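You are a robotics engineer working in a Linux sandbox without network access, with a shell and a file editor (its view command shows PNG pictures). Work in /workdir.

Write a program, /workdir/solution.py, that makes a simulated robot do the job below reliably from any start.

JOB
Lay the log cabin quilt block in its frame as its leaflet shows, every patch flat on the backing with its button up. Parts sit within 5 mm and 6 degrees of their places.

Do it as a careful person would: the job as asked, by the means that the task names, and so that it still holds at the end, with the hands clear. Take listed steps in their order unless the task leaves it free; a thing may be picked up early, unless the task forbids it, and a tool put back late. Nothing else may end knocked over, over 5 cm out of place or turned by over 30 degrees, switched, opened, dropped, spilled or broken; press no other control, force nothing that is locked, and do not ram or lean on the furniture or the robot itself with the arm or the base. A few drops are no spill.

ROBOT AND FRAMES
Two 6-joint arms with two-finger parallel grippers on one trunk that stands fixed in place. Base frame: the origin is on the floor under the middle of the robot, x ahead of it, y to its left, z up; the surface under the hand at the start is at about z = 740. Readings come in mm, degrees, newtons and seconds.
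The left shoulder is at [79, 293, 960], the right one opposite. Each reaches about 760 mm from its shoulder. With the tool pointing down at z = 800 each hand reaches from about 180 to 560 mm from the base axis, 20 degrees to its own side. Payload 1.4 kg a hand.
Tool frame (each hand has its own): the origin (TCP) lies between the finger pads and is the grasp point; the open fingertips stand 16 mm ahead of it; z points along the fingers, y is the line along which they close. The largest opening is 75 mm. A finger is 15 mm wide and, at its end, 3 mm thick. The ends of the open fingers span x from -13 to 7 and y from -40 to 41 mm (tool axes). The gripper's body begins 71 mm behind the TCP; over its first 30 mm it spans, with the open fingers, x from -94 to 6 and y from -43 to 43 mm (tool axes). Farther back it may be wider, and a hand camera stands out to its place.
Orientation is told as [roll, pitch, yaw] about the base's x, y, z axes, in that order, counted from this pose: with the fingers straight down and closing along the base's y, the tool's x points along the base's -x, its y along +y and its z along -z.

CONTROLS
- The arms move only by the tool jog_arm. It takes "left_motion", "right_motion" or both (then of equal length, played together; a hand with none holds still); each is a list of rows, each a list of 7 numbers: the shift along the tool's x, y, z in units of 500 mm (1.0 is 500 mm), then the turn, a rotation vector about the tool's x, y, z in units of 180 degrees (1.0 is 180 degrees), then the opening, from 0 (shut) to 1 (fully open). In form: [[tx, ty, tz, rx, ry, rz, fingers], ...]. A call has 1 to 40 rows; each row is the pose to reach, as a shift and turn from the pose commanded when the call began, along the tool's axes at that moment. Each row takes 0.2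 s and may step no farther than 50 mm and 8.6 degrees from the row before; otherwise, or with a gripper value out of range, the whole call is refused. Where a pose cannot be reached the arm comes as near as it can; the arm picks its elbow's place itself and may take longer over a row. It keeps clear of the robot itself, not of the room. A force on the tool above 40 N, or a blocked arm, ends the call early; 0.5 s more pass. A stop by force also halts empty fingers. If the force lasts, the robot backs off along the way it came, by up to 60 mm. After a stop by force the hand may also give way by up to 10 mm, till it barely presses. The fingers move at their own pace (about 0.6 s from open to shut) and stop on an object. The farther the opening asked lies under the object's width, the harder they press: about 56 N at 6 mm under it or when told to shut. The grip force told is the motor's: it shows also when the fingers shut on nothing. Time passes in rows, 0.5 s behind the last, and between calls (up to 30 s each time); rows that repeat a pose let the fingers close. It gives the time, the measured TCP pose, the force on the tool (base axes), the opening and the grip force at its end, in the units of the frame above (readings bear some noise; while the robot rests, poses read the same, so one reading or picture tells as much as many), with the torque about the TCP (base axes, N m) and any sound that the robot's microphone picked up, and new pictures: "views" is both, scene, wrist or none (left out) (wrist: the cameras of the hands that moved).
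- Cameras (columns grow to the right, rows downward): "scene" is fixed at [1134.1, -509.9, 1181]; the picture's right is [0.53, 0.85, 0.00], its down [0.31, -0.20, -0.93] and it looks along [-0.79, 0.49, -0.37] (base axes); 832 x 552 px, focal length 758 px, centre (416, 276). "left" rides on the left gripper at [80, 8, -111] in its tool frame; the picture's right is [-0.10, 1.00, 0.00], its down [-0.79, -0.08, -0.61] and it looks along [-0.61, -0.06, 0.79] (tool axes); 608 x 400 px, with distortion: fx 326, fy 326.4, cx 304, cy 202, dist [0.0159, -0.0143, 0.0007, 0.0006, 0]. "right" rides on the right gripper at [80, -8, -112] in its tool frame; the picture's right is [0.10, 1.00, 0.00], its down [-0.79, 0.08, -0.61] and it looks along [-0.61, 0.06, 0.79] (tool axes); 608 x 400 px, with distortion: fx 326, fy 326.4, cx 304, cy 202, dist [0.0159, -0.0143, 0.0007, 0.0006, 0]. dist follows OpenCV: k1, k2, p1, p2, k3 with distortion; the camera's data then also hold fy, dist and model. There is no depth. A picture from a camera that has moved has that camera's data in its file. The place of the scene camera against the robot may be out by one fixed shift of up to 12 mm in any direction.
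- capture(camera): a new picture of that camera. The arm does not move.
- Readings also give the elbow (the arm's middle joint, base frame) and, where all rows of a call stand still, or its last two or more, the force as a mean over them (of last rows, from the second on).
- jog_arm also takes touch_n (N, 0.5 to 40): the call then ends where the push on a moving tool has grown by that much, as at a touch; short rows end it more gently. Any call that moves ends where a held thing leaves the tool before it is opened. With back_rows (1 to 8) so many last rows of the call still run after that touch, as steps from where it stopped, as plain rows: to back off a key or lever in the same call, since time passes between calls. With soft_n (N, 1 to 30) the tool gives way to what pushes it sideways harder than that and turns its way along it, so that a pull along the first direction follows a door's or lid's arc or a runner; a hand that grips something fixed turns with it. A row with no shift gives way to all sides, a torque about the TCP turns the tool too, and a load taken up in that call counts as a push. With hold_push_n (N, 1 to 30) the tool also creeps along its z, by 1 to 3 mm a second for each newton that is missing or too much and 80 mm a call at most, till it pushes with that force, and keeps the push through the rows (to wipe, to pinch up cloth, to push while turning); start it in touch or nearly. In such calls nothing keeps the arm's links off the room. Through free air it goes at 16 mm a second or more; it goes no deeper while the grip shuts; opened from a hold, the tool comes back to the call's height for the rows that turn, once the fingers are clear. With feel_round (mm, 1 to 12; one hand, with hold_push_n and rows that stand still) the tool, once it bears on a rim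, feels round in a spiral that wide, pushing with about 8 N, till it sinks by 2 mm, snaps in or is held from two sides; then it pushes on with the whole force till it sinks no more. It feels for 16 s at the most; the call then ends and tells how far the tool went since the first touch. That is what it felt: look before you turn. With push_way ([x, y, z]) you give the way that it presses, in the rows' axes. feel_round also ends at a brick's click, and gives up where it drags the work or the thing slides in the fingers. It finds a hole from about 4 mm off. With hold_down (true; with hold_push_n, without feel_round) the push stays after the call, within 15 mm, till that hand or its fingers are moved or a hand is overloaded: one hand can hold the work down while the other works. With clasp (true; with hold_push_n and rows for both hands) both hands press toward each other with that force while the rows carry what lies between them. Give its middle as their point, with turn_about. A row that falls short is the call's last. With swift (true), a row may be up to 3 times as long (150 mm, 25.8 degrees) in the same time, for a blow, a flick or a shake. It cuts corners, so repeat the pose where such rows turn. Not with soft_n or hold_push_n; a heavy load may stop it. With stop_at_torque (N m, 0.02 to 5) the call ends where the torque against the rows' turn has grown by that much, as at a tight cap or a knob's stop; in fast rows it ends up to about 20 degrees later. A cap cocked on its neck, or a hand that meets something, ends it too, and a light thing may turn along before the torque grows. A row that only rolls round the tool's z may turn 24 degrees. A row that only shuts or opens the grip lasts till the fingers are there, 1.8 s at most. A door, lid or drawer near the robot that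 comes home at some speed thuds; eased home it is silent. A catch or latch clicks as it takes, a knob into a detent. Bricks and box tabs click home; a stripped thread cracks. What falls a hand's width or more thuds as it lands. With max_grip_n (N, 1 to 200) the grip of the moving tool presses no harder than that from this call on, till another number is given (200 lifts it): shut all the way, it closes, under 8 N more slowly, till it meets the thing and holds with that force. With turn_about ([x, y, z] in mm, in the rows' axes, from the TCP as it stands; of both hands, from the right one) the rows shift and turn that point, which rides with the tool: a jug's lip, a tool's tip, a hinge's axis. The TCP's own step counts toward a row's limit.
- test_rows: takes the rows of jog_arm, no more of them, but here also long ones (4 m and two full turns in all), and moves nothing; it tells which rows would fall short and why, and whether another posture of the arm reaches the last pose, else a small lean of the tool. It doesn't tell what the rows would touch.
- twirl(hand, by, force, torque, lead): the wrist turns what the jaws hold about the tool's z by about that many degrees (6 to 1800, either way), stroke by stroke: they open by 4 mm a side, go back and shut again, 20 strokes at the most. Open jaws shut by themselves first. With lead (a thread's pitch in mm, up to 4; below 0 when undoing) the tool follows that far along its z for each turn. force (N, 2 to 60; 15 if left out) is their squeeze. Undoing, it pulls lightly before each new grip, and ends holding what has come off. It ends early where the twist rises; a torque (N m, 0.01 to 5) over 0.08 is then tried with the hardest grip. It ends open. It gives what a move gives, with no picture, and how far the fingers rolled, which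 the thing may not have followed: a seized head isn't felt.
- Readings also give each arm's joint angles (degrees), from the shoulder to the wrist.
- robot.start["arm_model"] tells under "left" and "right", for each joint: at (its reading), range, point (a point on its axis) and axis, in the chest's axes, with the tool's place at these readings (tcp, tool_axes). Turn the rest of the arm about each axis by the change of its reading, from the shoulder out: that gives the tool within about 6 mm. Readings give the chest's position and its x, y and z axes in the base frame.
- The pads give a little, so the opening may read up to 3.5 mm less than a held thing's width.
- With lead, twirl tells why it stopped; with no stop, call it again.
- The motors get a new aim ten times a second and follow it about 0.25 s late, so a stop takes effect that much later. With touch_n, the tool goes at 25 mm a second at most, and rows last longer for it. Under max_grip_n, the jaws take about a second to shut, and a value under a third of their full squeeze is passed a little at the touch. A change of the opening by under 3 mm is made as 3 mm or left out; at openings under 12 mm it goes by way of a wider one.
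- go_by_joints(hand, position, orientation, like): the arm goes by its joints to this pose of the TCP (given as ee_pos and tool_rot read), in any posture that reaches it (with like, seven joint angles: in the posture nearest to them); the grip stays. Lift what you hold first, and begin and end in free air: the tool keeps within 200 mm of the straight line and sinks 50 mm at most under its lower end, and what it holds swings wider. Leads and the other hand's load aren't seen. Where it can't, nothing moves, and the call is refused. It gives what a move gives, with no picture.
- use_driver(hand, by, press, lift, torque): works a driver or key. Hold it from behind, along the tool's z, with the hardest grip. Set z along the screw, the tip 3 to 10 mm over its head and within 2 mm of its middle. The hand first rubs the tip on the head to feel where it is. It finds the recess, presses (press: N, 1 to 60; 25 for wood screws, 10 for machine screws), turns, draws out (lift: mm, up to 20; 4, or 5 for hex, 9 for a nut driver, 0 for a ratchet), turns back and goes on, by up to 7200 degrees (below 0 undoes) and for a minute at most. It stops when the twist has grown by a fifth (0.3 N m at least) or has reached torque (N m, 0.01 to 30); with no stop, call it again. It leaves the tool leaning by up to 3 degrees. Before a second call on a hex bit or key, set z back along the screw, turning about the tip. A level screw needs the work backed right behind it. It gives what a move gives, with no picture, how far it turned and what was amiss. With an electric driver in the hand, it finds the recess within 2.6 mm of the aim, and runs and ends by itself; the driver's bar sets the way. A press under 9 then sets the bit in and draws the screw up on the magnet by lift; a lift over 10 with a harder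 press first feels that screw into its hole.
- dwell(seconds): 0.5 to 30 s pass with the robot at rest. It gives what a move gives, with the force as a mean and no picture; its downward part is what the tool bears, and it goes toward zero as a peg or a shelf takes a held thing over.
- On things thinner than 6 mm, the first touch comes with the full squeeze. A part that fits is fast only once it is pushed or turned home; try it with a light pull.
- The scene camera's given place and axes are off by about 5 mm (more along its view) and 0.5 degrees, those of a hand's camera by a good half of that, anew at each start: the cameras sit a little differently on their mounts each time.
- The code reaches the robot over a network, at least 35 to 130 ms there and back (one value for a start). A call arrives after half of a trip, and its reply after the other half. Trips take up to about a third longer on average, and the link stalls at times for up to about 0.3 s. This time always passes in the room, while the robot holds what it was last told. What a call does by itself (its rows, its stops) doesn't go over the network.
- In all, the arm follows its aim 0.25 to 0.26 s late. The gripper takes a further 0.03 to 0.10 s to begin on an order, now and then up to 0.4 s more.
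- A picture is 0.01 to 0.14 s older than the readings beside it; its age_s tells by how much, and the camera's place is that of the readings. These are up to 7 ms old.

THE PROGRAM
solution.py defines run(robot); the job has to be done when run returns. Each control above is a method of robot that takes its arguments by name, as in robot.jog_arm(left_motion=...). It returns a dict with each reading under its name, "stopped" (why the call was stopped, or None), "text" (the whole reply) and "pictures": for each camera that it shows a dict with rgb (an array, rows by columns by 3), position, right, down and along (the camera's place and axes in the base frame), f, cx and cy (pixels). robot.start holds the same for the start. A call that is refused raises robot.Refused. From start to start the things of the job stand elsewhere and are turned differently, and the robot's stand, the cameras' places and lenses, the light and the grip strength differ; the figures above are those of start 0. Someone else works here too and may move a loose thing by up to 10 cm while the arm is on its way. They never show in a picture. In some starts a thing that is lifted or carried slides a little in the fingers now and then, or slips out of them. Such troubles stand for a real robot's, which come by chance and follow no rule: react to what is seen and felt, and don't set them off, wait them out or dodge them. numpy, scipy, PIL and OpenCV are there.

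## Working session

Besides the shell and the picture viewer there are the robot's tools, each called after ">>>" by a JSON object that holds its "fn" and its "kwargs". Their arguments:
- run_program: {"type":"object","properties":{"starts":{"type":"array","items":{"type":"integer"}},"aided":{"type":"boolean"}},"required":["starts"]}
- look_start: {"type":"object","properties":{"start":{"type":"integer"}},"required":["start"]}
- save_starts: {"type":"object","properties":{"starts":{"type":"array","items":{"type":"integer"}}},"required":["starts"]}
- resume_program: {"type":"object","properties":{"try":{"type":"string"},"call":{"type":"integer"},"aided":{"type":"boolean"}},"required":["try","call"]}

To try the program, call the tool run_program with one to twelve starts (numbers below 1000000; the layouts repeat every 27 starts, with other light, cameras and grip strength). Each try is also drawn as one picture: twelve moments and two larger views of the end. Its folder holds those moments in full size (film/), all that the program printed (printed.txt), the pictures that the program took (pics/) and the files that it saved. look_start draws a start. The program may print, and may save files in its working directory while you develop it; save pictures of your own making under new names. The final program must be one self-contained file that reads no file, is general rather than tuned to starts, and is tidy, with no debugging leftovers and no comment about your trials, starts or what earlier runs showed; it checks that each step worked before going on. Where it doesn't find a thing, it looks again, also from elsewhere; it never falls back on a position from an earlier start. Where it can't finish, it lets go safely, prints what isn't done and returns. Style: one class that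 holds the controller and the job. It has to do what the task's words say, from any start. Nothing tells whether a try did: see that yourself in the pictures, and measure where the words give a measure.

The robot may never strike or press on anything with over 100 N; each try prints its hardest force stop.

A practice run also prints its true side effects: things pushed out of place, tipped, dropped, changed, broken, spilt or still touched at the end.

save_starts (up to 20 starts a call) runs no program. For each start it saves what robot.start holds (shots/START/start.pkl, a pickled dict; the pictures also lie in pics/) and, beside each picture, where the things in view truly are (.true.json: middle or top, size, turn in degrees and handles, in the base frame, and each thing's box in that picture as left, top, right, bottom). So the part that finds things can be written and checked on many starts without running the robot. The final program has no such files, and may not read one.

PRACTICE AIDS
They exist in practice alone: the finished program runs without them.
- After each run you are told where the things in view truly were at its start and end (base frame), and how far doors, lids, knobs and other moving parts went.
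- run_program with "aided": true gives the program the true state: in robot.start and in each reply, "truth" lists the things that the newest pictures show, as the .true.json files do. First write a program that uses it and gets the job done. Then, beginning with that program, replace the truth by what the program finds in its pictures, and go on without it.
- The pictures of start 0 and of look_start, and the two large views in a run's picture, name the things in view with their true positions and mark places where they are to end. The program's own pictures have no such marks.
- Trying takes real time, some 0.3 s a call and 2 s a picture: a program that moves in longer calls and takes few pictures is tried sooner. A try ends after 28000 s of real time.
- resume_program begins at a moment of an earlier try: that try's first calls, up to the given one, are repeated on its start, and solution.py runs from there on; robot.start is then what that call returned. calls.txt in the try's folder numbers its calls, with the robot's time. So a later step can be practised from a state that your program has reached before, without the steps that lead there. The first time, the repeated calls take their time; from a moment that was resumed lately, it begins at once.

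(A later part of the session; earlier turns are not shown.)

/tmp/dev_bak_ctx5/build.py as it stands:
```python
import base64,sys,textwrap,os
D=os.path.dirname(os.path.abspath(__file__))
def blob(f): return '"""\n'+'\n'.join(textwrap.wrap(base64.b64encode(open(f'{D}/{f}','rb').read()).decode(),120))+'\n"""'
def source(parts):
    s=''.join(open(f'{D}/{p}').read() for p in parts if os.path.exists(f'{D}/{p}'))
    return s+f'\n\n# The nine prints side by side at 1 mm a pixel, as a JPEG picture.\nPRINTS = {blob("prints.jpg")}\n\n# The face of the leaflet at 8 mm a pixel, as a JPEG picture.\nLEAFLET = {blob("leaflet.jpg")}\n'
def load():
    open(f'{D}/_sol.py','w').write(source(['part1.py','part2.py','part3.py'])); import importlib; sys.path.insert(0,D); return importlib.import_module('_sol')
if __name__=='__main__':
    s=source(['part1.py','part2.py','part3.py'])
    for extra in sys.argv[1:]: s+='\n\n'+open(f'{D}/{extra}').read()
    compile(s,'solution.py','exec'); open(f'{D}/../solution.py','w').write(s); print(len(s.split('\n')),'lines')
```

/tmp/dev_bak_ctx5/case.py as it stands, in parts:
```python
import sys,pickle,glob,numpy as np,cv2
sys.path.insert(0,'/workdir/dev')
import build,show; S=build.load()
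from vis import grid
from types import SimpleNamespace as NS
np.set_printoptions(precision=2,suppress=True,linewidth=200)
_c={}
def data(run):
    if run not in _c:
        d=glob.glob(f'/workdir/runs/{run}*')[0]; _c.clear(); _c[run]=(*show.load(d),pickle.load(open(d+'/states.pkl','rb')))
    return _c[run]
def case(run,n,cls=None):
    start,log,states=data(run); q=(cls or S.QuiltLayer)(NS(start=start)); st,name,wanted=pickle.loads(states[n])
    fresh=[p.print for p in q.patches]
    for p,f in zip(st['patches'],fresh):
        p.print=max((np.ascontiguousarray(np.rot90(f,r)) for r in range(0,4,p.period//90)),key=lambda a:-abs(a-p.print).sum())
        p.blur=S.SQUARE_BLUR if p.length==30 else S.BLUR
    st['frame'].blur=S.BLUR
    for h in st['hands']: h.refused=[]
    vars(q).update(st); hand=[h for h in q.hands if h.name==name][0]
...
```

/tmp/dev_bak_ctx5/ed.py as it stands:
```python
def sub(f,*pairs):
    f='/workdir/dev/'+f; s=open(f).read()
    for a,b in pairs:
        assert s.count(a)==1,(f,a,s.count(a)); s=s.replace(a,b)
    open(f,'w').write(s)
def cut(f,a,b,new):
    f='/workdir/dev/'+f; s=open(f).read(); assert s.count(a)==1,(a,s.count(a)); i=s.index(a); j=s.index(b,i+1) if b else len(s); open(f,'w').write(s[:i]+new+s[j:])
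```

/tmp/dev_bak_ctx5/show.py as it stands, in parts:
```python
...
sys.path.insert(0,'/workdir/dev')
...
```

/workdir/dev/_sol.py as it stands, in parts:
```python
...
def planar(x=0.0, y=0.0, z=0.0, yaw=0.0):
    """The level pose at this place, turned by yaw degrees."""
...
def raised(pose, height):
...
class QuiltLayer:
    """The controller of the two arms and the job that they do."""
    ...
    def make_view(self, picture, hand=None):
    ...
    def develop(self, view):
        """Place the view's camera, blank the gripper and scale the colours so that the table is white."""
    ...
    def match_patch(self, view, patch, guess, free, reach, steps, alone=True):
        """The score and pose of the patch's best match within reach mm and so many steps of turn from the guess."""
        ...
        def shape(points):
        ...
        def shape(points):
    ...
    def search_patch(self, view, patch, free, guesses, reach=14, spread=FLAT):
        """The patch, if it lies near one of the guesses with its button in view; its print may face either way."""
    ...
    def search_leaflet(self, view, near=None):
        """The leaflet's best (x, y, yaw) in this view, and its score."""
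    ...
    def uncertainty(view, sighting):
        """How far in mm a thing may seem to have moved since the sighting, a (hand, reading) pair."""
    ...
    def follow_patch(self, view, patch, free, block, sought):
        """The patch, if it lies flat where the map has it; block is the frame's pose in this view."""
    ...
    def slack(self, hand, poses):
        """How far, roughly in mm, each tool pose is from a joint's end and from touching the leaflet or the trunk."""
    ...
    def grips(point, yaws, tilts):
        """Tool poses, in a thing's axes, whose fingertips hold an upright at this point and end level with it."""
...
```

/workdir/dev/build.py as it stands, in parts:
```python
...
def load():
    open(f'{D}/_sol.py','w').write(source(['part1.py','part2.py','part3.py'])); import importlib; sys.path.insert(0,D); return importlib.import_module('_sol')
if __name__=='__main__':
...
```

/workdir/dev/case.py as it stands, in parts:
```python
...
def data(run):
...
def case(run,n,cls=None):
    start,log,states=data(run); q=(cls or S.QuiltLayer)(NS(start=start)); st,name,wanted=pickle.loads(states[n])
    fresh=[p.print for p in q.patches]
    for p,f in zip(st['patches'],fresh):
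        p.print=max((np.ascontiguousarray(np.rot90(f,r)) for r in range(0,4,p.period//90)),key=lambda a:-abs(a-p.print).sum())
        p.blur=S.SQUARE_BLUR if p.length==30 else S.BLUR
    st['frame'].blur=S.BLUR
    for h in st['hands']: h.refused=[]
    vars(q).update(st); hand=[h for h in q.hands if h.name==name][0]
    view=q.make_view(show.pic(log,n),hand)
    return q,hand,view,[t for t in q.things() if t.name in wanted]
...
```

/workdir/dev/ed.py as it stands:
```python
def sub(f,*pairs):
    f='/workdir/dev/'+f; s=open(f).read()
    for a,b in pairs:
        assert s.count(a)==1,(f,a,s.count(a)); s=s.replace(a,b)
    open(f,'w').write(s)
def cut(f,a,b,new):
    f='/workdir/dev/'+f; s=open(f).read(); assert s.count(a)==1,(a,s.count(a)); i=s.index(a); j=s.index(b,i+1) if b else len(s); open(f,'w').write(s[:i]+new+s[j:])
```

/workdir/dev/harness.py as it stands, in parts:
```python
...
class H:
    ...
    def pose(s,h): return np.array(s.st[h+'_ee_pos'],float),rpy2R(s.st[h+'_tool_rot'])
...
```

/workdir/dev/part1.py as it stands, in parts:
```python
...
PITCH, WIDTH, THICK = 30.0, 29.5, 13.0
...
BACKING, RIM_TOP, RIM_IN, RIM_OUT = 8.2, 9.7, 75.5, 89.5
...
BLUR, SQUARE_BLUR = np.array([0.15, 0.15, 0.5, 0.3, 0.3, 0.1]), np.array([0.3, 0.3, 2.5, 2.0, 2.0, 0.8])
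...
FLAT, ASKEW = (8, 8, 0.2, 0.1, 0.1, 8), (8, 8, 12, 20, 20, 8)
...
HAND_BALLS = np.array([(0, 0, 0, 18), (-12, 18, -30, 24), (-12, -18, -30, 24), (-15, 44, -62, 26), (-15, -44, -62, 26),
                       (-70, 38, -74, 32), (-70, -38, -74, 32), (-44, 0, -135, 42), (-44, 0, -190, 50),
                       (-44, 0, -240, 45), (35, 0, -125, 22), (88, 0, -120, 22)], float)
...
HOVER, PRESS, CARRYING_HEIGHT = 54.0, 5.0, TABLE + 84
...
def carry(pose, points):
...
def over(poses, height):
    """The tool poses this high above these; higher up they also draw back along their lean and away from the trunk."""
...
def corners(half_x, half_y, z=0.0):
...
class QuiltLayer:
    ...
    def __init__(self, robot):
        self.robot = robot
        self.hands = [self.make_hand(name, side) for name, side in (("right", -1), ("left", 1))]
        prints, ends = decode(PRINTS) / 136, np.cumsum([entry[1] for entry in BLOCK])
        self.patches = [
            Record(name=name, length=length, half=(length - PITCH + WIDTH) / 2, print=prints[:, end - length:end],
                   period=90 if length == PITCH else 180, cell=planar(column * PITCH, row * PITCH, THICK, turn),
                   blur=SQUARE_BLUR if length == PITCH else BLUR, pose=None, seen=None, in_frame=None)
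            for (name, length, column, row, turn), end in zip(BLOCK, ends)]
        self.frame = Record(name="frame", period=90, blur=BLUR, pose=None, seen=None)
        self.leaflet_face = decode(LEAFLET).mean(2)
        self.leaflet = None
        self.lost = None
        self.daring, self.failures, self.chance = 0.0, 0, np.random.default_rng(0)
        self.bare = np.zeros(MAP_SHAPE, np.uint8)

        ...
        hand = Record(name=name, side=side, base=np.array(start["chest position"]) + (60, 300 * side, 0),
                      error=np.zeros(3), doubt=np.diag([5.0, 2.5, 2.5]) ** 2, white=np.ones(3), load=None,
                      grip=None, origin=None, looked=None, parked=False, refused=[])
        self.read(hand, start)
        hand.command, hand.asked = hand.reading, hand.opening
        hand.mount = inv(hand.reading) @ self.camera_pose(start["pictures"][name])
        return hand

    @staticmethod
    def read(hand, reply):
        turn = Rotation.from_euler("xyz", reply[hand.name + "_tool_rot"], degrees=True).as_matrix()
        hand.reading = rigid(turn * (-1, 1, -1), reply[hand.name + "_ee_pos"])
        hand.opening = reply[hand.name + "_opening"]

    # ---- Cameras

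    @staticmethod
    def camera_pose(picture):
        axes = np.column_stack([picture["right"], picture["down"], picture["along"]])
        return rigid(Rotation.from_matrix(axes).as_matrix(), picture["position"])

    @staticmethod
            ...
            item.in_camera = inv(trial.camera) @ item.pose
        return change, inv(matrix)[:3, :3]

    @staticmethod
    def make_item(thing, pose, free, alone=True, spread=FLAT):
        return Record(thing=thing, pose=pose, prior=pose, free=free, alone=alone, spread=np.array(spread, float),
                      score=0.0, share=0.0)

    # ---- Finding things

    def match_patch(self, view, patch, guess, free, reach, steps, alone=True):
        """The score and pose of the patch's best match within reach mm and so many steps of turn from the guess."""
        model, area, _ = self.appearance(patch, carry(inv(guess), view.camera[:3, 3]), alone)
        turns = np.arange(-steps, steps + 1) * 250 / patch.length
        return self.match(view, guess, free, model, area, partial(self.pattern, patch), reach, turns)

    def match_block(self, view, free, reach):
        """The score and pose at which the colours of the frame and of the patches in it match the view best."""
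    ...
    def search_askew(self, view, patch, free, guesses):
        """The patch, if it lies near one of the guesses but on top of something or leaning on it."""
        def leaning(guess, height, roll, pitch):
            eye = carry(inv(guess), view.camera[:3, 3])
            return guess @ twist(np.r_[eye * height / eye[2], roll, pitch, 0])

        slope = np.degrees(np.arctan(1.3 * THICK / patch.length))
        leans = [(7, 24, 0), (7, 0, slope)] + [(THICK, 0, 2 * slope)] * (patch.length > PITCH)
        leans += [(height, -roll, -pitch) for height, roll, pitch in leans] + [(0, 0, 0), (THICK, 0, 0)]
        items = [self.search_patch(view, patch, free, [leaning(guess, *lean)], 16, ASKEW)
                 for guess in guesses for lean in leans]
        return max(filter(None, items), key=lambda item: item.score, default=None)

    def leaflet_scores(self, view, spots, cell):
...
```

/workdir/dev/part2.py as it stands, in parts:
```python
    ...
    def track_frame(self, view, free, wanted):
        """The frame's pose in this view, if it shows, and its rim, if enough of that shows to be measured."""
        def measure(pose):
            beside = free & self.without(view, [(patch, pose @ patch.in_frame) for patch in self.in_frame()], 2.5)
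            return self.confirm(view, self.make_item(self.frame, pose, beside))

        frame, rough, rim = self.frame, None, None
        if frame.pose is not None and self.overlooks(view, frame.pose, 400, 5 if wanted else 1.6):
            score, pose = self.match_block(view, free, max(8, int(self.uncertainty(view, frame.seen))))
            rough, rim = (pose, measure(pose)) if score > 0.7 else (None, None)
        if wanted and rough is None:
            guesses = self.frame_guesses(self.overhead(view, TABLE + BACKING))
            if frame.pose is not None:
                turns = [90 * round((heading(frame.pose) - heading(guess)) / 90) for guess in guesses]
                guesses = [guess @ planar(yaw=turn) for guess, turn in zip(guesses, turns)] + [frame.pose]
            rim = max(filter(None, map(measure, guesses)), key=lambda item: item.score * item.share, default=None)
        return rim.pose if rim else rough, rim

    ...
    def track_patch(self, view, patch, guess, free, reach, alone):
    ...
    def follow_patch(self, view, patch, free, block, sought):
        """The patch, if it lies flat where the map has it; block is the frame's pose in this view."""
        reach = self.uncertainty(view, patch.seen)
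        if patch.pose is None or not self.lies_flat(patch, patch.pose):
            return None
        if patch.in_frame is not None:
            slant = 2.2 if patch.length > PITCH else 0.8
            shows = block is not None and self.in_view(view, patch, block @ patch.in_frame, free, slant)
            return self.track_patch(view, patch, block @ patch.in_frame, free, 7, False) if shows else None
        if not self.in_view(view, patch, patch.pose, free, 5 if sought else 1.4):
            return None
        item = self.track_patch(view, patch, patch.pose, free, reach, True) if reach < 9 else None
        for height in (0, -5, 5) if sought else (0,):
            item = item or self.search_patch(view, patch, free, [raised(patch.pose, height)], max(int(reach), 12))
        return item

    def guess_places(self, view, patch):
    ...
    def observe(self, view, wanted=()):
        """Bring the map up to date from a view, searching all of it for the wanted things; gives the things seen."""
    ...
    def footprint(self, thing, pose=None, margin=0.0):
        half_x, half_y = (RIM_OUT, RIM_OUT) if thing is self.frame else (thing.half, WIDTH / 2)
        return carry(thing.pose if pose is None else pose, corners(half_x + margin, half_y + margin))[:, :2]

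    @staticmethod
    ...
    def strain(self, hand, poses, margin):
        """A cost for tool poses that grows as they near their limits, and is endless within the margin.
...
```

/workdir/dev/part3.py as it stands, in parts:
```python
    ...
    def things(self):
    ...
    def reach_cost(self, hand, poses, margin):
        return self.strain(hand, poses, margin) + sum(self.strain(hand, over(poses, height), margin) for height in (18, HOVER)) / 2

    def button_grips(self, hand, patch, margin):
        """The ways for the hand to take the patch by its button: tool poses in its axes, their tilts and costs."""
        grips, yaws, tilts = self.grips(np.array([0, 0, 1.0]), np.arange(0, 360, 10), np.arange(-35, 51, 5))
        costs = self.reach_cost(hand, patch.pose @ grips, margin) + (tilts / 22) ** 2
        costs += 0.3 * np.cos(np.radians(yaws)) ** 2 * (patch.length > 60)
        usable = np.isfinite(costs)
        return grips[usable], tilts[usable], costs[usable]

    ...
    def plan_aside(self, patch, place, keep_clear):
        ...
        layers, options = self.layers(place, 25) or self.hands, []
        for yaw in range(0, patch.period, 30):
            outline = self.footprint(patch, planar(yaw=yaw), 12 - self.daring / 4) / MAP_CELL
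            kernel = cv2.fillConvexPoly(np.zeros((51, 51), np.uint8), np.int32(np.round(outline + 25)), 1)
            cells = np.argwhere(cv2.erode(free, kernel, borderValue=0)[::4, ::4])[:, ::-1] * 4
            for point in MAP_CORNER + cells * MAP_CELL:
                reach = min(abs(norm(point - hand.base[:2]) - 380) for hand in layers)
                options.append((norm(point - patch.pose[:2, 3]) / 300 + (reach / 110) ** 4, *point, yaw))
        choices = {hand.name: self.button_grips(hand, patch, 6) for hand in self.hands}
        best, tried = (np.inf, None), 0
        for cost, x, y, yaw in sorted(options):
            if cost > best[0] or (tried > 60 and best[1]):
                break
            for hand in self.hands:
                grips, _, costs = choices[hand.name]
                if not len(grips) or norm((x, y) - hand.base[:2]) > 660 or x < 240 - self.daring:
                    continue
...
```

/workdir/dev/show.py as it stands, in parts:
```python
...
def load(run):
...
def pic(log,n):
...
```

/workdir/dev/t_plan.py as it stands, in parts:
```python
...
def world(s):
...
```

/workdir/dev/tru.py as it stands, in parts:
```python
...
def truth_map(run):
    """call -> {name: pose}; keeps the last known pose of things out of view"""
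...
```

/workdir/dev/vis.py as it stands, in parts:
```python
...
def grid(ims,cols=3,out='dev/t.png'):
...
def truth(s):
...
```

View /workdir/dev/t.png

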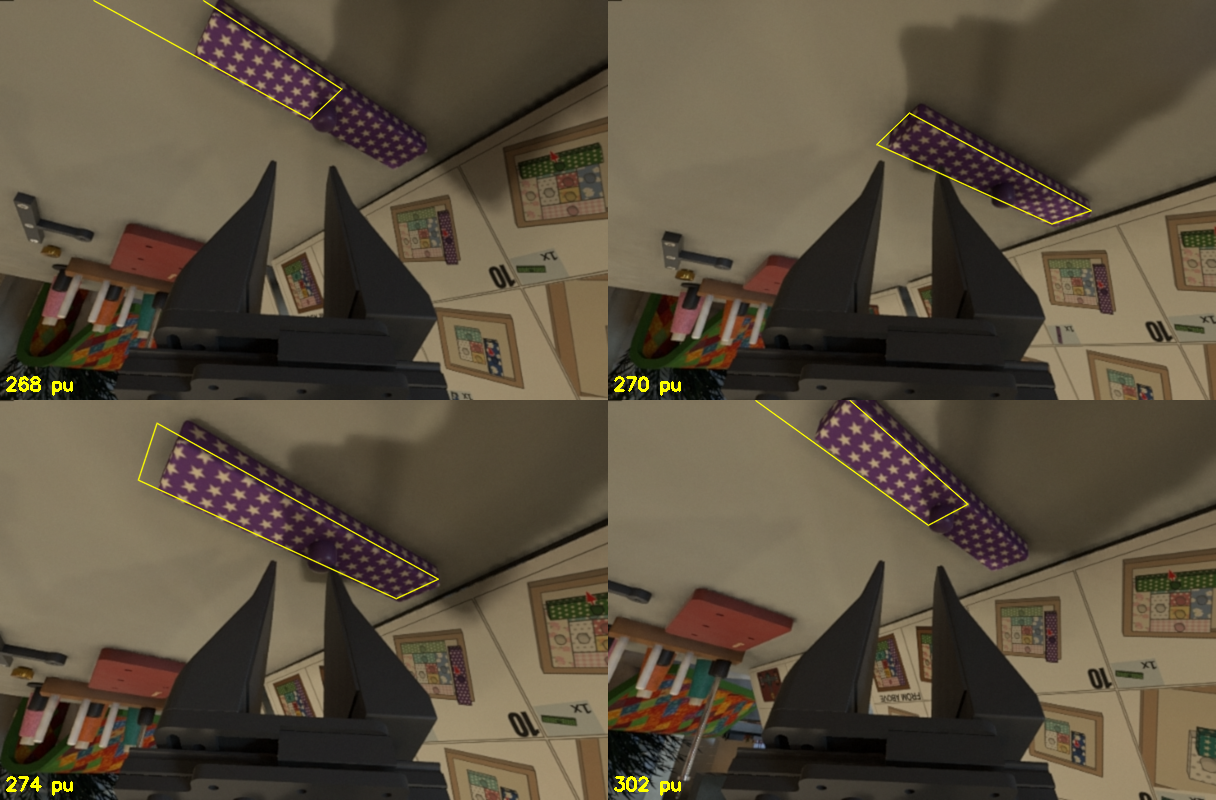

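```bash
cd /workdir/dev && cat > t_obl.py <<'EOF'
from tru import *
run=sys.argv[1]; TM=truth_map(run)
for n in map(int,sys.argv[2:]):
    q,h,v,w=case(run,n); p=w[0]; h.doubt=h.doubt+np.diag([3.5,.8,.8])**2*(q.uncertainty(v,h.looked)-2)/28; q.develop(v); o=[]
    for dz in (0,-5,5,-10,10):
        it=q.search_patch(v,p,v.free,[S.raised(p.pose,dz)],max(int(q.uncertainty(v,p.seen)),12))
        o.append('-' if not it else f"s{it.score:.2f} sh{it.share:.1f} m{q.match_patch(v,p,it.pose,v.free,1,0)[0]:.2f} {(it.pose-TM[n][p.name[:2]])[:3,3].round().astype(int)}")
    print(n,' | '.join(o).replace('  ',' '))
EOF
python t_obl.py 024_start41 268 270 272 274 285 287 302 304
```

```text
268 s0.79 sh0.6 m0.64 [-12 -66  2] | s0.78 sh0.6 m0.63 [-11 -66  1] | s0.94 sh1.0 m0.77 [ 1 10 5] | - | s0.94 sh1.0 m0.77 [ 1 10 5]
270 s0.81 sh1.0 m0.62 [ 2 -3 0] | - | s0.82 sh1.0 m0.62 [ 2 -3 0] | - | -
272 s0.97 sh1.0 m0.75 [0 8 1] | - | s0.97 sh1.0 m0.75 [0 8 1] | - | -
274 s0.98 sh1.0 m0.75 [0 8 1] | - | s0.98 sh1.0 m0.75 [0 8 1] | - | s0.77 sh0.7 m0.60 [-11 -79  2]
285 s0.82 sh0.6 m0.64 [-11 -66  3] | - | s0.92 sh1.0 m0.73 [ 1 10 7] | - | s0.92 sh1.0 m0.73 [ 1 10 7]
287 s0.82 sh1.0 m0.63 [ 2 -4 0] | - | s0.83 sh1.0 m0.63 [ 2 -4 0] | - | -
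302 - | - | s0.84 sh0.6 m0.61 [ -8 -60  6] | - | s0.93 sh1.0 m0.75 [ 1 10 8]
304 s0.79 sh1.0 m0.61 [ 1 -3 0] | - | s0.79 sh1.0 m0.61 [ 1 -3 0] | - | -
```

```bash
cd /workdir/dev && python - <<'EOF'
from ed import *
sub('part2.py',('''        item = self.track_patch(view, patch, patch.pose, free, reach, True) if reach < 9 else None
        for height in (0, -5, 5) if sought else (0,):
            item = item or self.search_patch(view, patch, free, [raised(patch.pose, height)], max(int(reach), 12))
        return item
''','''        items = [self.track_patch(view, patch, patch.pose, free, reach, True)] if reach < 9 else []
        for height in (0, 5, -5, 10) if sought else (0,):
            if not any(item and item.score > 0.88 * sought for item in items):
                items.append(self.search_patch(view, patch, free, [raised(patch.pose, height)], max(int(reach), 12)))
        return self.best_of(items)
'''),
('''            rim = max(filter(None, map(measure, guesses)), key=lambda item: item.score * item.share, default=None)''','''            rim = self.best_of(map(measure, guesses))'''))
sub('part1.py',('''        items = [self.search_patch(view, patch, free, [leaning(guess, *lean)], 16, ASKEW)
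                 for guess in guesses for lean in leans]
        return max(filter(None, items), key=lambda item: item.score, default=None)
''','''        return self.best_of(self.search_patch(view, patch, free, [leaning(guess, *lean)], 16, ASKEW)
                            for guess in guesses for lean in leans)
'''),
('''    # ---- Finding things
''','''    @staticmethod
    def best_of(items):
        return max(filter(None, items), key=lambda item: item.score * item.share ** 0.3, default=None)

    # ---- Finding things
'''))
EOF
python t_ask.py q 024_start41:268,270,272,274,285,302,304; python - <<'EOF'
from tru import *
q,h,v,w=case('024_start22',56); p=w[0]; q.develop(v); it=q.track_patch(v,p,p.pose,v.free,7,True); print(it and (it.score,it.share)); print([t.name for t in q.observe(v,w)],p.pose[:3,3])
EOF
```

```text
024_start41 268:0[1 7 0] 270:0[ 2 -4  0] 272:0[-3  1  0] 274:0[-4  1  0] 285:0[1 7 0] 302:0[1 7 0] 304:0[ 1 -4  0] 1.0s [589. -49. 753.] 88.0
(np.float32(0.6909907), np.float32(0.87295955))
['white', 'green'] [439.02  72.07 753.  ]
```

```bash
cd /workdir/dev && python t_dbg.py 024_start41 purple 272 274; cat > t_sc.py <<'EOF'
# score distribution of sought patches in hover/close looks
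from tru import *
from multiprocessing import Pool
import os
cv2.setNumThreads(1)
def one(run):
    start,log,states=data(run); out=[]
    for n in sorted(states):
        st,name,wn=pickle.loads(states[n])
        if len(wn)!=1 or wn[0]=='frame' or n<24: continue
        q,h,v,w=case(run,n); p=w[0]
        if p.in_frame is not None or h.load: continue
        h.doubt=h.doubt+np.diag([3.5,.8,.8])**2*(q.uncertainty(v,h.looked)-2)/28; q.develop(v); it=q.follow_patch(v,p,v.free,None,True)
        out.append((p.name,it.score if it else 0))
    return out
runs=[os.path.basename(d) for a in sys.argv[1:] for d in sorted(glob.glob(f'/workdir/runs/{a}*'))]
with Pool(2) as P: A=sum(P.map(one,runs,1),[])
for b in S.BLOCK: s=np.array([a[1] for a in A if a[0]==b[0]]); print(b[0],len(s),(s==0).sum(),np.percentile(s[s>0],[0,5,25,50]))
EOF
python t_sc.py 022_start2 022_start1
```

```text
match 8 2 0.67 [ 4.33  5.67  0.    0.    0.   -0.  ]
confirm True 0.9 1.0 [-0.52  0.7   0.48  0.26 -0.65  0.51]
272 ['purple'] [-0.2  -2.61  3.64]
match 3 2 0.73 [0.67 0.33 0.   0.   0.   0.  ]
confirm True 0.91 0.99 [-0.07  0.08  0.22  0.1  -0.17  0.01]
274 ['purple'] [-0.41 -2.78  3.65]
red 27 0 [0.87 0.88 0.92 0.94]
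yellow 27 0 [0.91 0.92 0.93 0.95]
white 24 0 [0.84 0.87 0.91 0.93]
teal 22 0 [0.9  0.9  0.95 0.97]
blue 22 0 [0.96 0.96 0.98 0.98]
pink 34 0 [0.8  0.85 0.89 0.92]
cream 36 0 [0.8  0.84 0.88 0.9 ]
green 31 4 [0.75 0.9  0.97 0.99]
purple 34 0 [0.92 0.94 0.96 0.97]
```

```bash
cd /workdir/dev && python - <<'EOF'
from ed import *
sub('part2.py',('''        for height in (0, 5, -5, 10) if sought else (0,):
            if not any(item and item.score > 0.88 * sought for item in items):
                items.append(self.search_patch(view, patch, free, [raised(patch.pose, height)], max(int(reach), 12)))
''','''        for height in (0, 5, -5, 10) if sought else (0,) * (not any(items)):
            items.append(self.search_patch(view, patch, free, [raised(patch.pose, height)], max(int(reach), 12)))
            if any(item and item.score > 0.88 for item in items):
                break
'''))
EOF
python t_ask.py q 024_start41:272,274; cut -c1-200 ../runs/022_start4/trace.txt | grep -E 'MAP|PLACE|ASIDE|FAIL' | head -8; cat t_plan.py | head -40
```

```text
024_start41 272:0[0 8 0] 274:0[0 8 0] 0.4s [574. -45. 753.] 88.0
22 MAP [('fr', 739, 142, 71), ('re', 530, -15, -171), ('ye', 358, 127, 28), ('wh', 355, 213, 107), ('te', 314, 46, 84), ('bl', 471, 128, 86), ('pi', 729, -84, 150), ('cr', 438, 6, -170), ('gr', 379, -
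22 PLACE [ 435. -165.] 70.55971230626363
22 ASIDE green
37 ASIDE cream
53 ASIDE red
56 FAIL RuntimeError: the red was not where expected ['bring_frame', 'set_aside', 'set_aside', 'pick', 'approach', 'expect']
58 PLACE [ 435. -165.] 70.55971230626363
58 ASIDE red
import sys,time; sys.path.insert(0,'dev')
import build; S=build.load()
from vis import *
from types import SimpleNamespace as NS
np.set_printoptions(precision=0,suppress=True,linewidth=200)
def world(s):
    d=pickle.load(open(f'shots/{s}/start.pkl','rb')); t=truth(s); rob=NS(start=d); q=S.QuiltLayer(rob)
    for p,x in zip(q.patches,[x for x in t if 'patch' in x['name']]): p.pose=S.planar(*x['centre'][:2],753,x['yaw']+90)
    f=[x for x in t if 'frame' in x['name']][0]; q.frame.pose=S.planar(*f['centre'][:2],746,f['yaw'])
    sp,sc=q.search_leaflet(q.make_view(d['pictures']['scene'])); q.leaflet=S.planar(sp[0],sp[1],740,sp[2])
    q.paint(q.bare,np.array([(165,-345),(800,-345),(800,450),(165,450)]),1)
    def jog(hand,poses,opening=None,**k):
        hand.command=hand.reading=poses[-1]; q.rows+=len(poses)
    q.jog=jog; q.rows=0
    return q
if __name__=='__main__':
  for s in map(int,sys.argv[1:]) if sys.argv[1:] else range(27):
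    if s==3: continue
    t0=time.time(); q=world(s); out=[]
    def go(h,a,b):
        q.travel(h,S.over(a,S.HOVER)); q.travel(h,S.over(b,S.HOVER))
    def aside(p,place,keep):
        for k in range(6):
            h,g,pose=q.dare(p.name,q.plan_aside,p,place,keep); out.append('!%d'%q.daring if q.daring else '')
            try: go(h,p.pose@g,pose@g); break
            except RuntimeError as e: out.append('noway')
        q.daring=0; p.pose=pose; out.append(f'[{p.name[:2]}{h.name[0]}{np.degrees(np.arccos(min(1,-g[2,2]))):.0f}]')
    try:
        for h,pts in zip(q.hands,([(640, -110), (510, -220), (350, -270), (240, -190), (250, -20), (400, -20)],[(240,230),(400,140),(580,70)])):
            for pt in pts:
                if not q.view_from(h,pt,270): out.append(f'noview{pt}')
        if not q.layers(q.frame.pose,25):
            place=q.plan_place(); out.append(str(place[:2,3]))
            for _ in range(9):
                b=q.in_the_way(place,10)
                if not b: break
                aside(min(b,key=lambda p:p.pose[0,3]),place,q.corridor(place,22))
            h,g=q.plan_draw(place,8) or q.plan_draw(place,-10); go(h,q.frame.pose@g,place@g); out.append(f'F{h.name[0]}{np.degrees(np.arccos(-g[2,2])):.0f}'); q.frame.pose=place
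        for p in q.patches:
            for _ in range(3):
```

View /workdir/runs/022_start4/film.png

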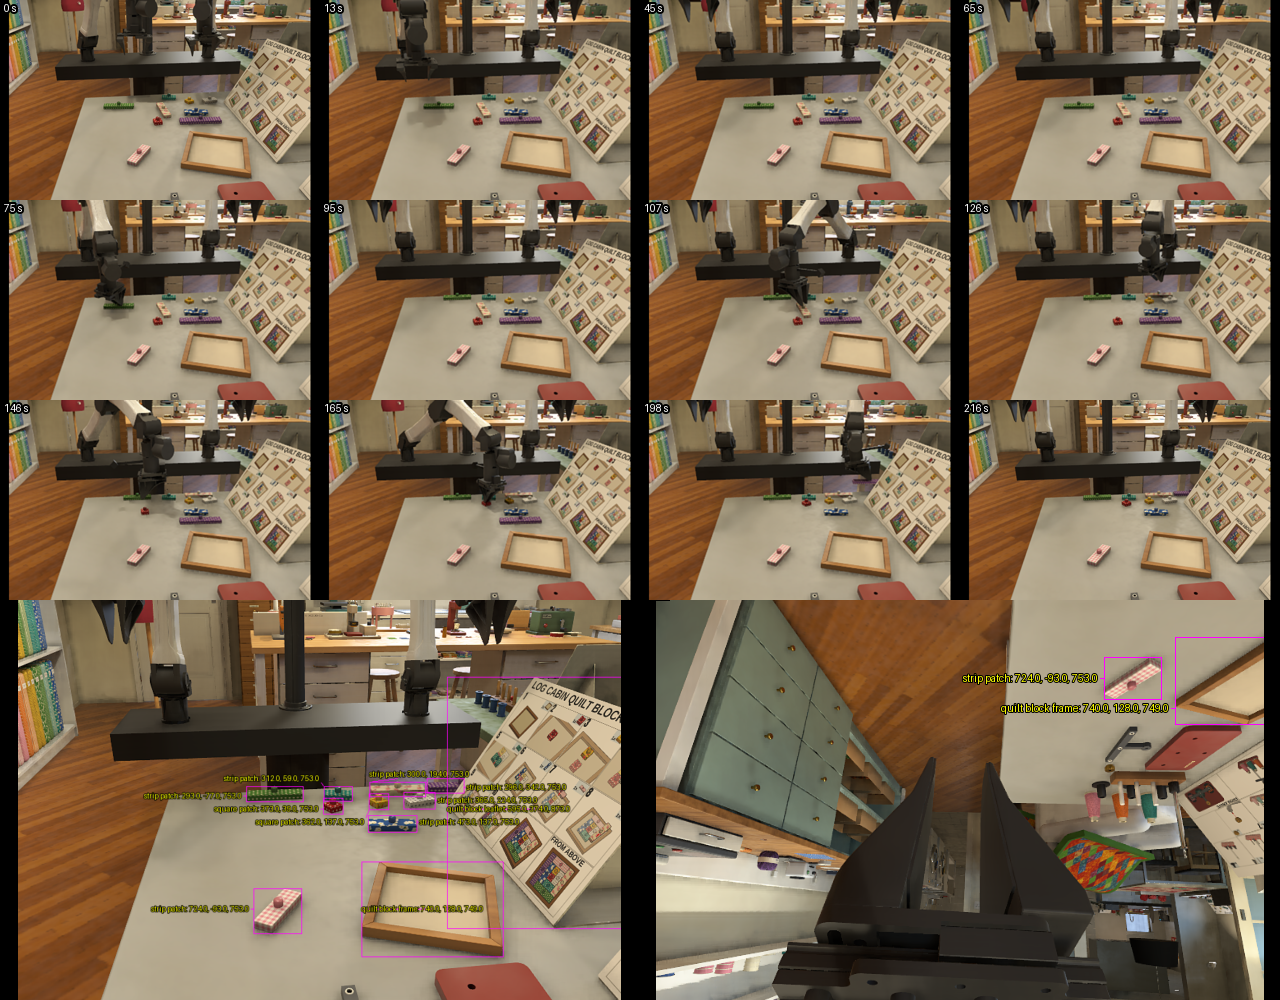

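```bash
cd /workdir && python - <<'EOF'
import sys; sys.path.insert(0,'dev')
from t_plan import *
q=world(4); h=q.hands[0]; q.leaflet=None
for tilt in (30,40,45,50,55,60,70):
    g=q.grips(np.array([0,0,1.0]),[0],[tilt])[0][0]
    r=np.arange(560,760.); P=np.array([S.planar(60+x,-300,753)@g for x in r]); s=q.slack(h,P); cam=(P[0]@h.mount)[2,3]
    print(tilt,'max r',r[s>0].max(),r[s>6].max(),'cam z',round(cam),'tcp z',round(P[0][2,3]))
print(h.base)
import glob,json
for s in range(27):
    t=truth(s); r=[(min(np.hypot(x['centre'][0]-60,x['centre'][1]-y) for y in(-300,300)),x['size'][1]) for x in t if 'patch' in x['name']]
    m=max(r); 
    if m[0]>590: print(s,round(m[0]),m[1],end='; ')
EOF
sed -n 1,60p dev/kin.py | head -70
```

```text
30 max r 616.0 610.0 cam z 829 tcp z 771
40 max r 657.0 651.0 cam z 806 tcp z 771
45 max r 676.0 670.0 cam z 793 tcp z 770
50 max r 694.0 688.0 cam z 781 tcp z 770
55 max r 711.0 705.0 cam z 768 tcp z 769
60 max r 725.0 719.0 cam z 755 tcp z 768
70 max r 747.0 741.0 cam z 729 tcp z 766
[  60. -300.  960.]
4 696 90.0; 9 591 90.0; 11 640 30.0; 12 657 120.0; 17 592 60.0; import numpy as np
from scipy.spatial.transform import Rotation as Rot
R0=np.diag([-1.,1,-1])
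def rpy2R(r): return Rot.from_euler('xyz',r,degrees=True).as_matrix()@R0
def tool(yaw,tilt): return Rot.from_euler('z',yaw,degrees=True).as_matrix()@Rot.from_euler('y',-tilt,degrees=True).as_matrix()@R0
def ik(side,p,R):
    base=np.array([60,300*side,960.])
    x,y,z=R.T
    W=p-166.6*z-44*x-base
    az=np.arctan2(W[1],W[0]); r=np.hypot(W[0],W[1])
    e=np.array([np.cos(az),np.sin(az),0]); t=np.array([-e[1],e[0],0])
    s=np.arctan2(z@e,z[2]) % (2*np.pi)
    lean=np.degrees(np.arcsin(z@t))
    u=np.array([np.sin(s),np.cos(s)])
    P=np.array([r-20,W[2]])-73.8*u
    d=np.hypot(*P)
    n=np.cos(s)*e-np.sin(s)*np.array([0,0,1.])
    roll=np.degrees(np.arctan2(np.cross(n,x)@z,n@x))
    c=(d*d-264**2-252.2**2)/(2*264*252.2)
    b=np.degrees(np.arccos(np.clip(c,-1,1)))
    q2=np.degrees(np.arctan2(P[0],P[1])-np.arctan2(252.2*np.sin(np.radians(b)),264+252.2*np.cos(np.radians(b))))
    q4=b+13.77
    return d,np.array([np.degrees(az),q2,q4,np.degrees(s)-q2-q4,lean,roll])
if __name__=='__main__':
    print(ik(-1,np.array([317.3,-105.3,981.8]),rpy2R([0.4,-0.1,0])))
    print(ik(1,np.array([355.3, 171.7, 958.9]),rpy2R([-0.3,-0.1,0])))
    print('yaw rel',[t for t in range(-30,51,10)])
    for yaw in range(0,181,15):
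        row=[]
        for tilt in range(-30,51,10):
            best=0
            for r in range(300,800,2):
                d,q=ik(-1,np.array([60+r,-300,765.]),tool(yaw,tilt))
                if d<510 and abs(q[5])<116 and abs(q[3])<87: best=r
            row.append(best)
        print(yaw,row)
```

```bash
cd /workdir/dev && python - <<'EOF'
from ed import *
sub('part3.py',('''        return self.strain(hand, poses, margin) + sum(self.strain(hand, over(poses, height), margin) for height in (18, HOVER)) / 2
''','''        """The cost of coming down to these tool poses; a hand that leans far may set its camera on something."""
        *camera, radius = HAND_BALLS[-1]
        cameras, costs = poses[..., :3, :3] @ camera + poses[..., :3, 3], self.strain(hand, poses, margin)
        for thing in self.things():
            outside = abs(carry(inv(thing.pose), cameras)) - (thing.half, thing.half_width, THICK)
            costs = costs + 1.5 * (norm(np.maximum(outside, 0), axis=-1) < radius + 3)
        return costs + sum(self.strain(hand, over(poses, height), margin) for height in (18, HOVER)) / 2
'''),
('np.arange(0, 360, 10), np.arange(-35, 51, 5))','np.arange(0, 360, 10), np.r_[-35:51:5, 52.5, 55])'),
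('self.button_grips(hand, patch, 6) for hand','self.button_grips(hand, patch, 6 - self.daring / 6) for hand'))
sub('part1.py',('''            Record(name=name, length=length, half=(length - PITCH + WIDTH) / 2, print=prints[:, end - length:end],
                   period=90 if length == PITCH else 180, cell=planar(column * PITCH, row * PITCH, THICK, turn),
                   blur=SQUARE_BLUR if length == PITCH else BLUR, pose=None, seen=None, in_frame=None)
''','''            Record(name=name, length=length, half=(length - PITCH + WIDTH) / 2, half_width=WIDTH / 2,
                   print=prints[:, end - length:end], cell=planar(column * PITCH, row * PITCH, THICK, turn),
                   period=90 if length == PITCH else 180, blur=SQUARE_BLUR if length == PITCH else BLUR,
                   pose=None, seen=None, in_frame=None)
'''),('Record(name="frame", period=90,','Record(name="frame", half=RIM_OUT, half_width=RIM_OUT, period=90,'))
sub('part2.py',('''        half_x, half_y = (RIM_OUT, RIM_OUT) if thing is self.frame else (thing.half, WIDTH / 2)
        return carry(thing.pose if pose is None else pose, corners(half_x + margin, half_y + margin))[:, :2]
''','''        outline = corners(thing.half + margin, thing.half_width + margin)
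        return carry(thing.pose if pose is None else pose, outline)[:, :2]
'''))
sub('case.py',("    st['frame'].blur=S.BLUR\n","    st['frame'].blur=S.BLUR; st['frame'].half=st['frame'].half_width=S.RIM_OUT\n    for p in st['patches']: p.half_width=S.WIDTH/2\n"))
EOF
cd ..; sed -n 40,60p dev/t_plan.py; time python dev/t_plan.py 4 11 12 14 2>&1 | cut -c1-260
```

```text
            for _ in range(3):
                pl=q.plan_lay(p,10) or q.plan_lay(p,3)
                if pl: break
                aside(p,q.frame.pose,q.footprint(q.frame,margin=10))
            h,g,c=pl; go(h,p.pose@g,q.frame.pose@c@g); p.pose=q.frame.pose@c; p.in_frame=c; out.append(f'{h.name[0]}{np.degrees(np.arccos(min(1,-g[2,2]))):.0f}')
    except Exception as e: out.append(repr(e))
    print(s,*out,q.rows,f'{time.time()-t0:.0f}s',flush=True)
4 [ 510. -180.]  [rer10]  [pul5]  [pir53] Fl50 r5 r20  [whl5] r0 r0  [bll5] r5 r5 r15 r5 r0 938 9s
11 [ 480. -210.]  [ter0] Fr45 !10 [rel45] r0 r0 r0 r0 r5 r20 r0 r20  [pul5] r5 794 5s
12 [ 450. -225.]  [pir5]  [whr0] Fr20 r0 r5 r0 r5 r15 r0 r5  [grl45] r0  [pul20] r0 784 5s
14 [ 510. -180.]  [yer0]  [ter5]  [grr0]  [rer0]  [pur25] Fr40 r10 r5 r0 r0 r0 r15 r20 r5 r5 754 6s
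real	0m26.130s
user	0m25.263s
sys	0m0.594s
```

```bash
cd /workdir && python - <<'EOF'
import sys; sys.path.insert(0,'dev')
from vis import *
import cv2,pickle,json,glob
for s in (3,30):
    print(s,[(x['name'][:16],x['centre'],x['yaw'],x.get('tilt'),x.get('foot_top_z')) for x in truth(s) if 'patch' not in x['name'] or x.get('tilt')])
d=pickle.load(open('shots/3/start.pkl','rb')); P=d['pictures']; print(list(P),d['left_ee_pos'],d['right_ee_pos'])
ims=[cv2.resize(P[k]['rgb'][...,::-1],(608,400)) for k in P]
im=cv2.imread(sorted(glob.glob('runs/022_start3/film/*'))[0]); ims.append(cv2.resize(im,(608,400)))
grid(ims,2,'dev/t.png')
EOF
```

```text
3 [('quilt block fram', [645.0, -30.0, 749.0], -146.0, 0, [740.0, 758.0]), ('quilt block leaf', [423.0, -98.0, 897.0], -176.0, 4, [757.0, 1038.0])]
30 [('quilt block fram', [645.0, -30.0, 749.0], -146.0, 0, [740.0, 758.0]), ('quilt block leaf', [423.0, -98.0, 897.0], -176.0, 4, [757.0, 1038.0])]
['scene', 'right', 'left'] [322.5, 90.2, 959.0] [398.3, -302.7, 882.1]
```

View /workdir/dev/t.png

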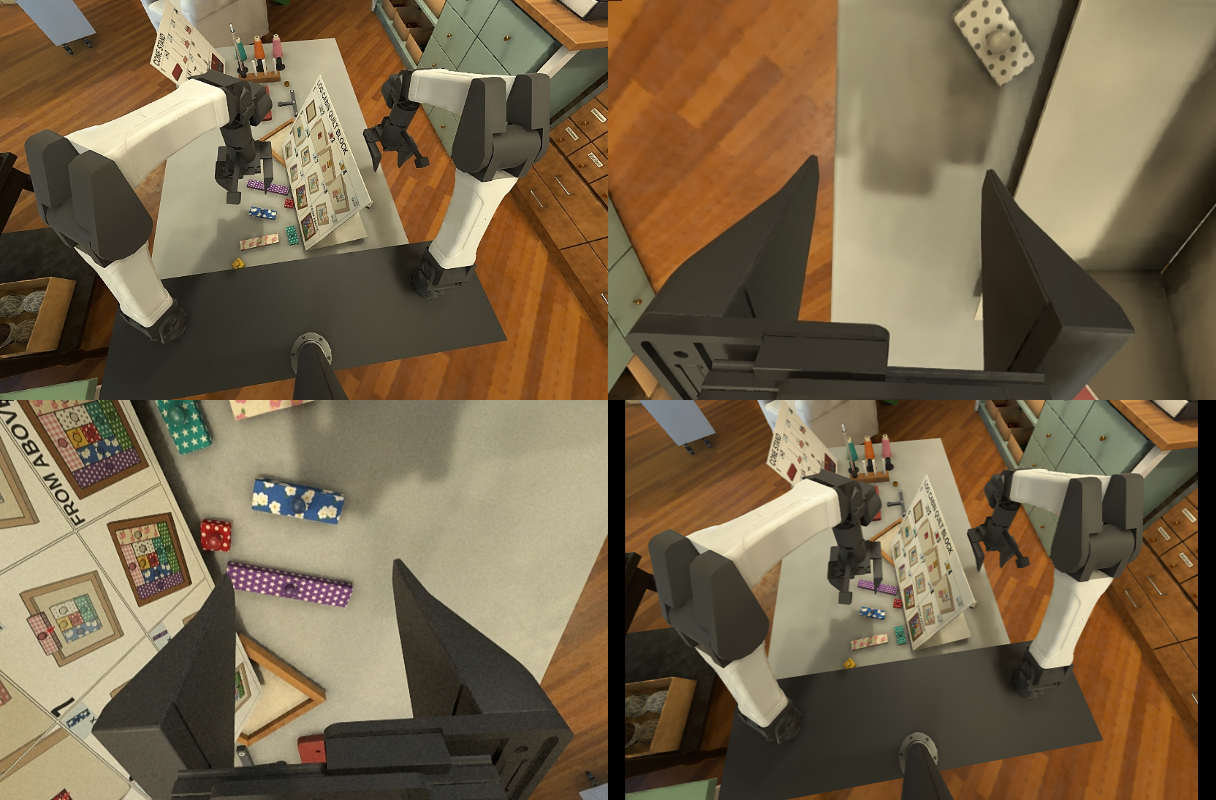

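```bash
cd /workdir && ls runs/022_start3/film | head -20; python - <<'EOF'
import sys; sys.path.insert(0,'dev')
from vis import *
import cv2,pickle,json,glob,numpy as np
F=sorted(glob.glob('runs/022_start3/film/*')); ims=[]
for k in (3,6,9):
    im=cv2.imread(F[k]); h,w=im.shape[:2]; ims.append(cv2.resize(im[int(h*.12):int(h*.72),int(w*.3):int(w*.7)],(450,450),interpolation=cv2.INTER_CUBIC))
import show
s,log=show.load('022_start3')
for n in (42,47,53):
    ims.append(cv2.resize(show.pic(log,n)['rgb'][...,::-1],(450,450*400//608)))
ims=[np.pad(i,((0,450-i.shape[0]),(0,0),(0,0))) for i in ims]
cv2.imwrite('dev/t.png',np.vstack([np.hstack(ims[:3]),np.hstack(ims[3:])[:300]]))
print([x for x in truth(3) if 'leaf' in x['name']],[x for x in truth(0) if 'leaf' in x['name']])
import build; S=build.load(); from types import SimpleNamespace as NS
for st in (3,30):
    d=pickle.load(open(f'shots/{st}/start.pkl','rb')); q=S.QuiltLayer(NS(start=d))
    print([q.search_leaflet(v) for v in [q.make_view(d['pictures']['scene'])]+[q.make_view(d['pictures'][h.name],h) for h in q.hands]])
EOF
```

```text
00_0s.png
01_13s.png
02_35s.png
03_58s.png
04_79s.png
05_92s.png
06_105s.png
07_118s.png
08_140s.png
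09_162s.png
10_186s.png
11_199s.png
[{'name': 'quilt block leaflet', 'centre': [423.0, -98.0, 897.0], 'size': [420.0, 193.0, 265.0], 'yaw': -176.0, 'tilt': 4, 'foot_top_z': [757.0, 1038.0], 'box': [366, -2, 614, 406]}] [{'name': 'quilt block leaflet', 'centre': [502.0, 321.0, 873.0], 'size': [420.0, 193.0, 265.0], 'yaw': 0.0, 'tilt': 0, 'foot_top_z': [740.0, 1005.0], 'box': [495, 103, 615, 406]}]
[(array([436.83125782, -21.09102479, 185.50374287]), np.float32(0.4212839)), (array([ 638.22075996, -126.62667737,  211.6785635 ]), np.float32(0.19809528)), (array([434.07743901, -32.15290694, 186.43760214]), np.float32(0.36834437))]
[(array([420.52059351,  -2.92048505, 185.90358919]), np.float32(0.44545472)), (array([ 749.66559237, -313.12065161,  212.73992042]), np.float32(0.21427962)), (array([428.73126856, -43.3862181 , 184.90004754]), np.float32(0.2544648))]
```

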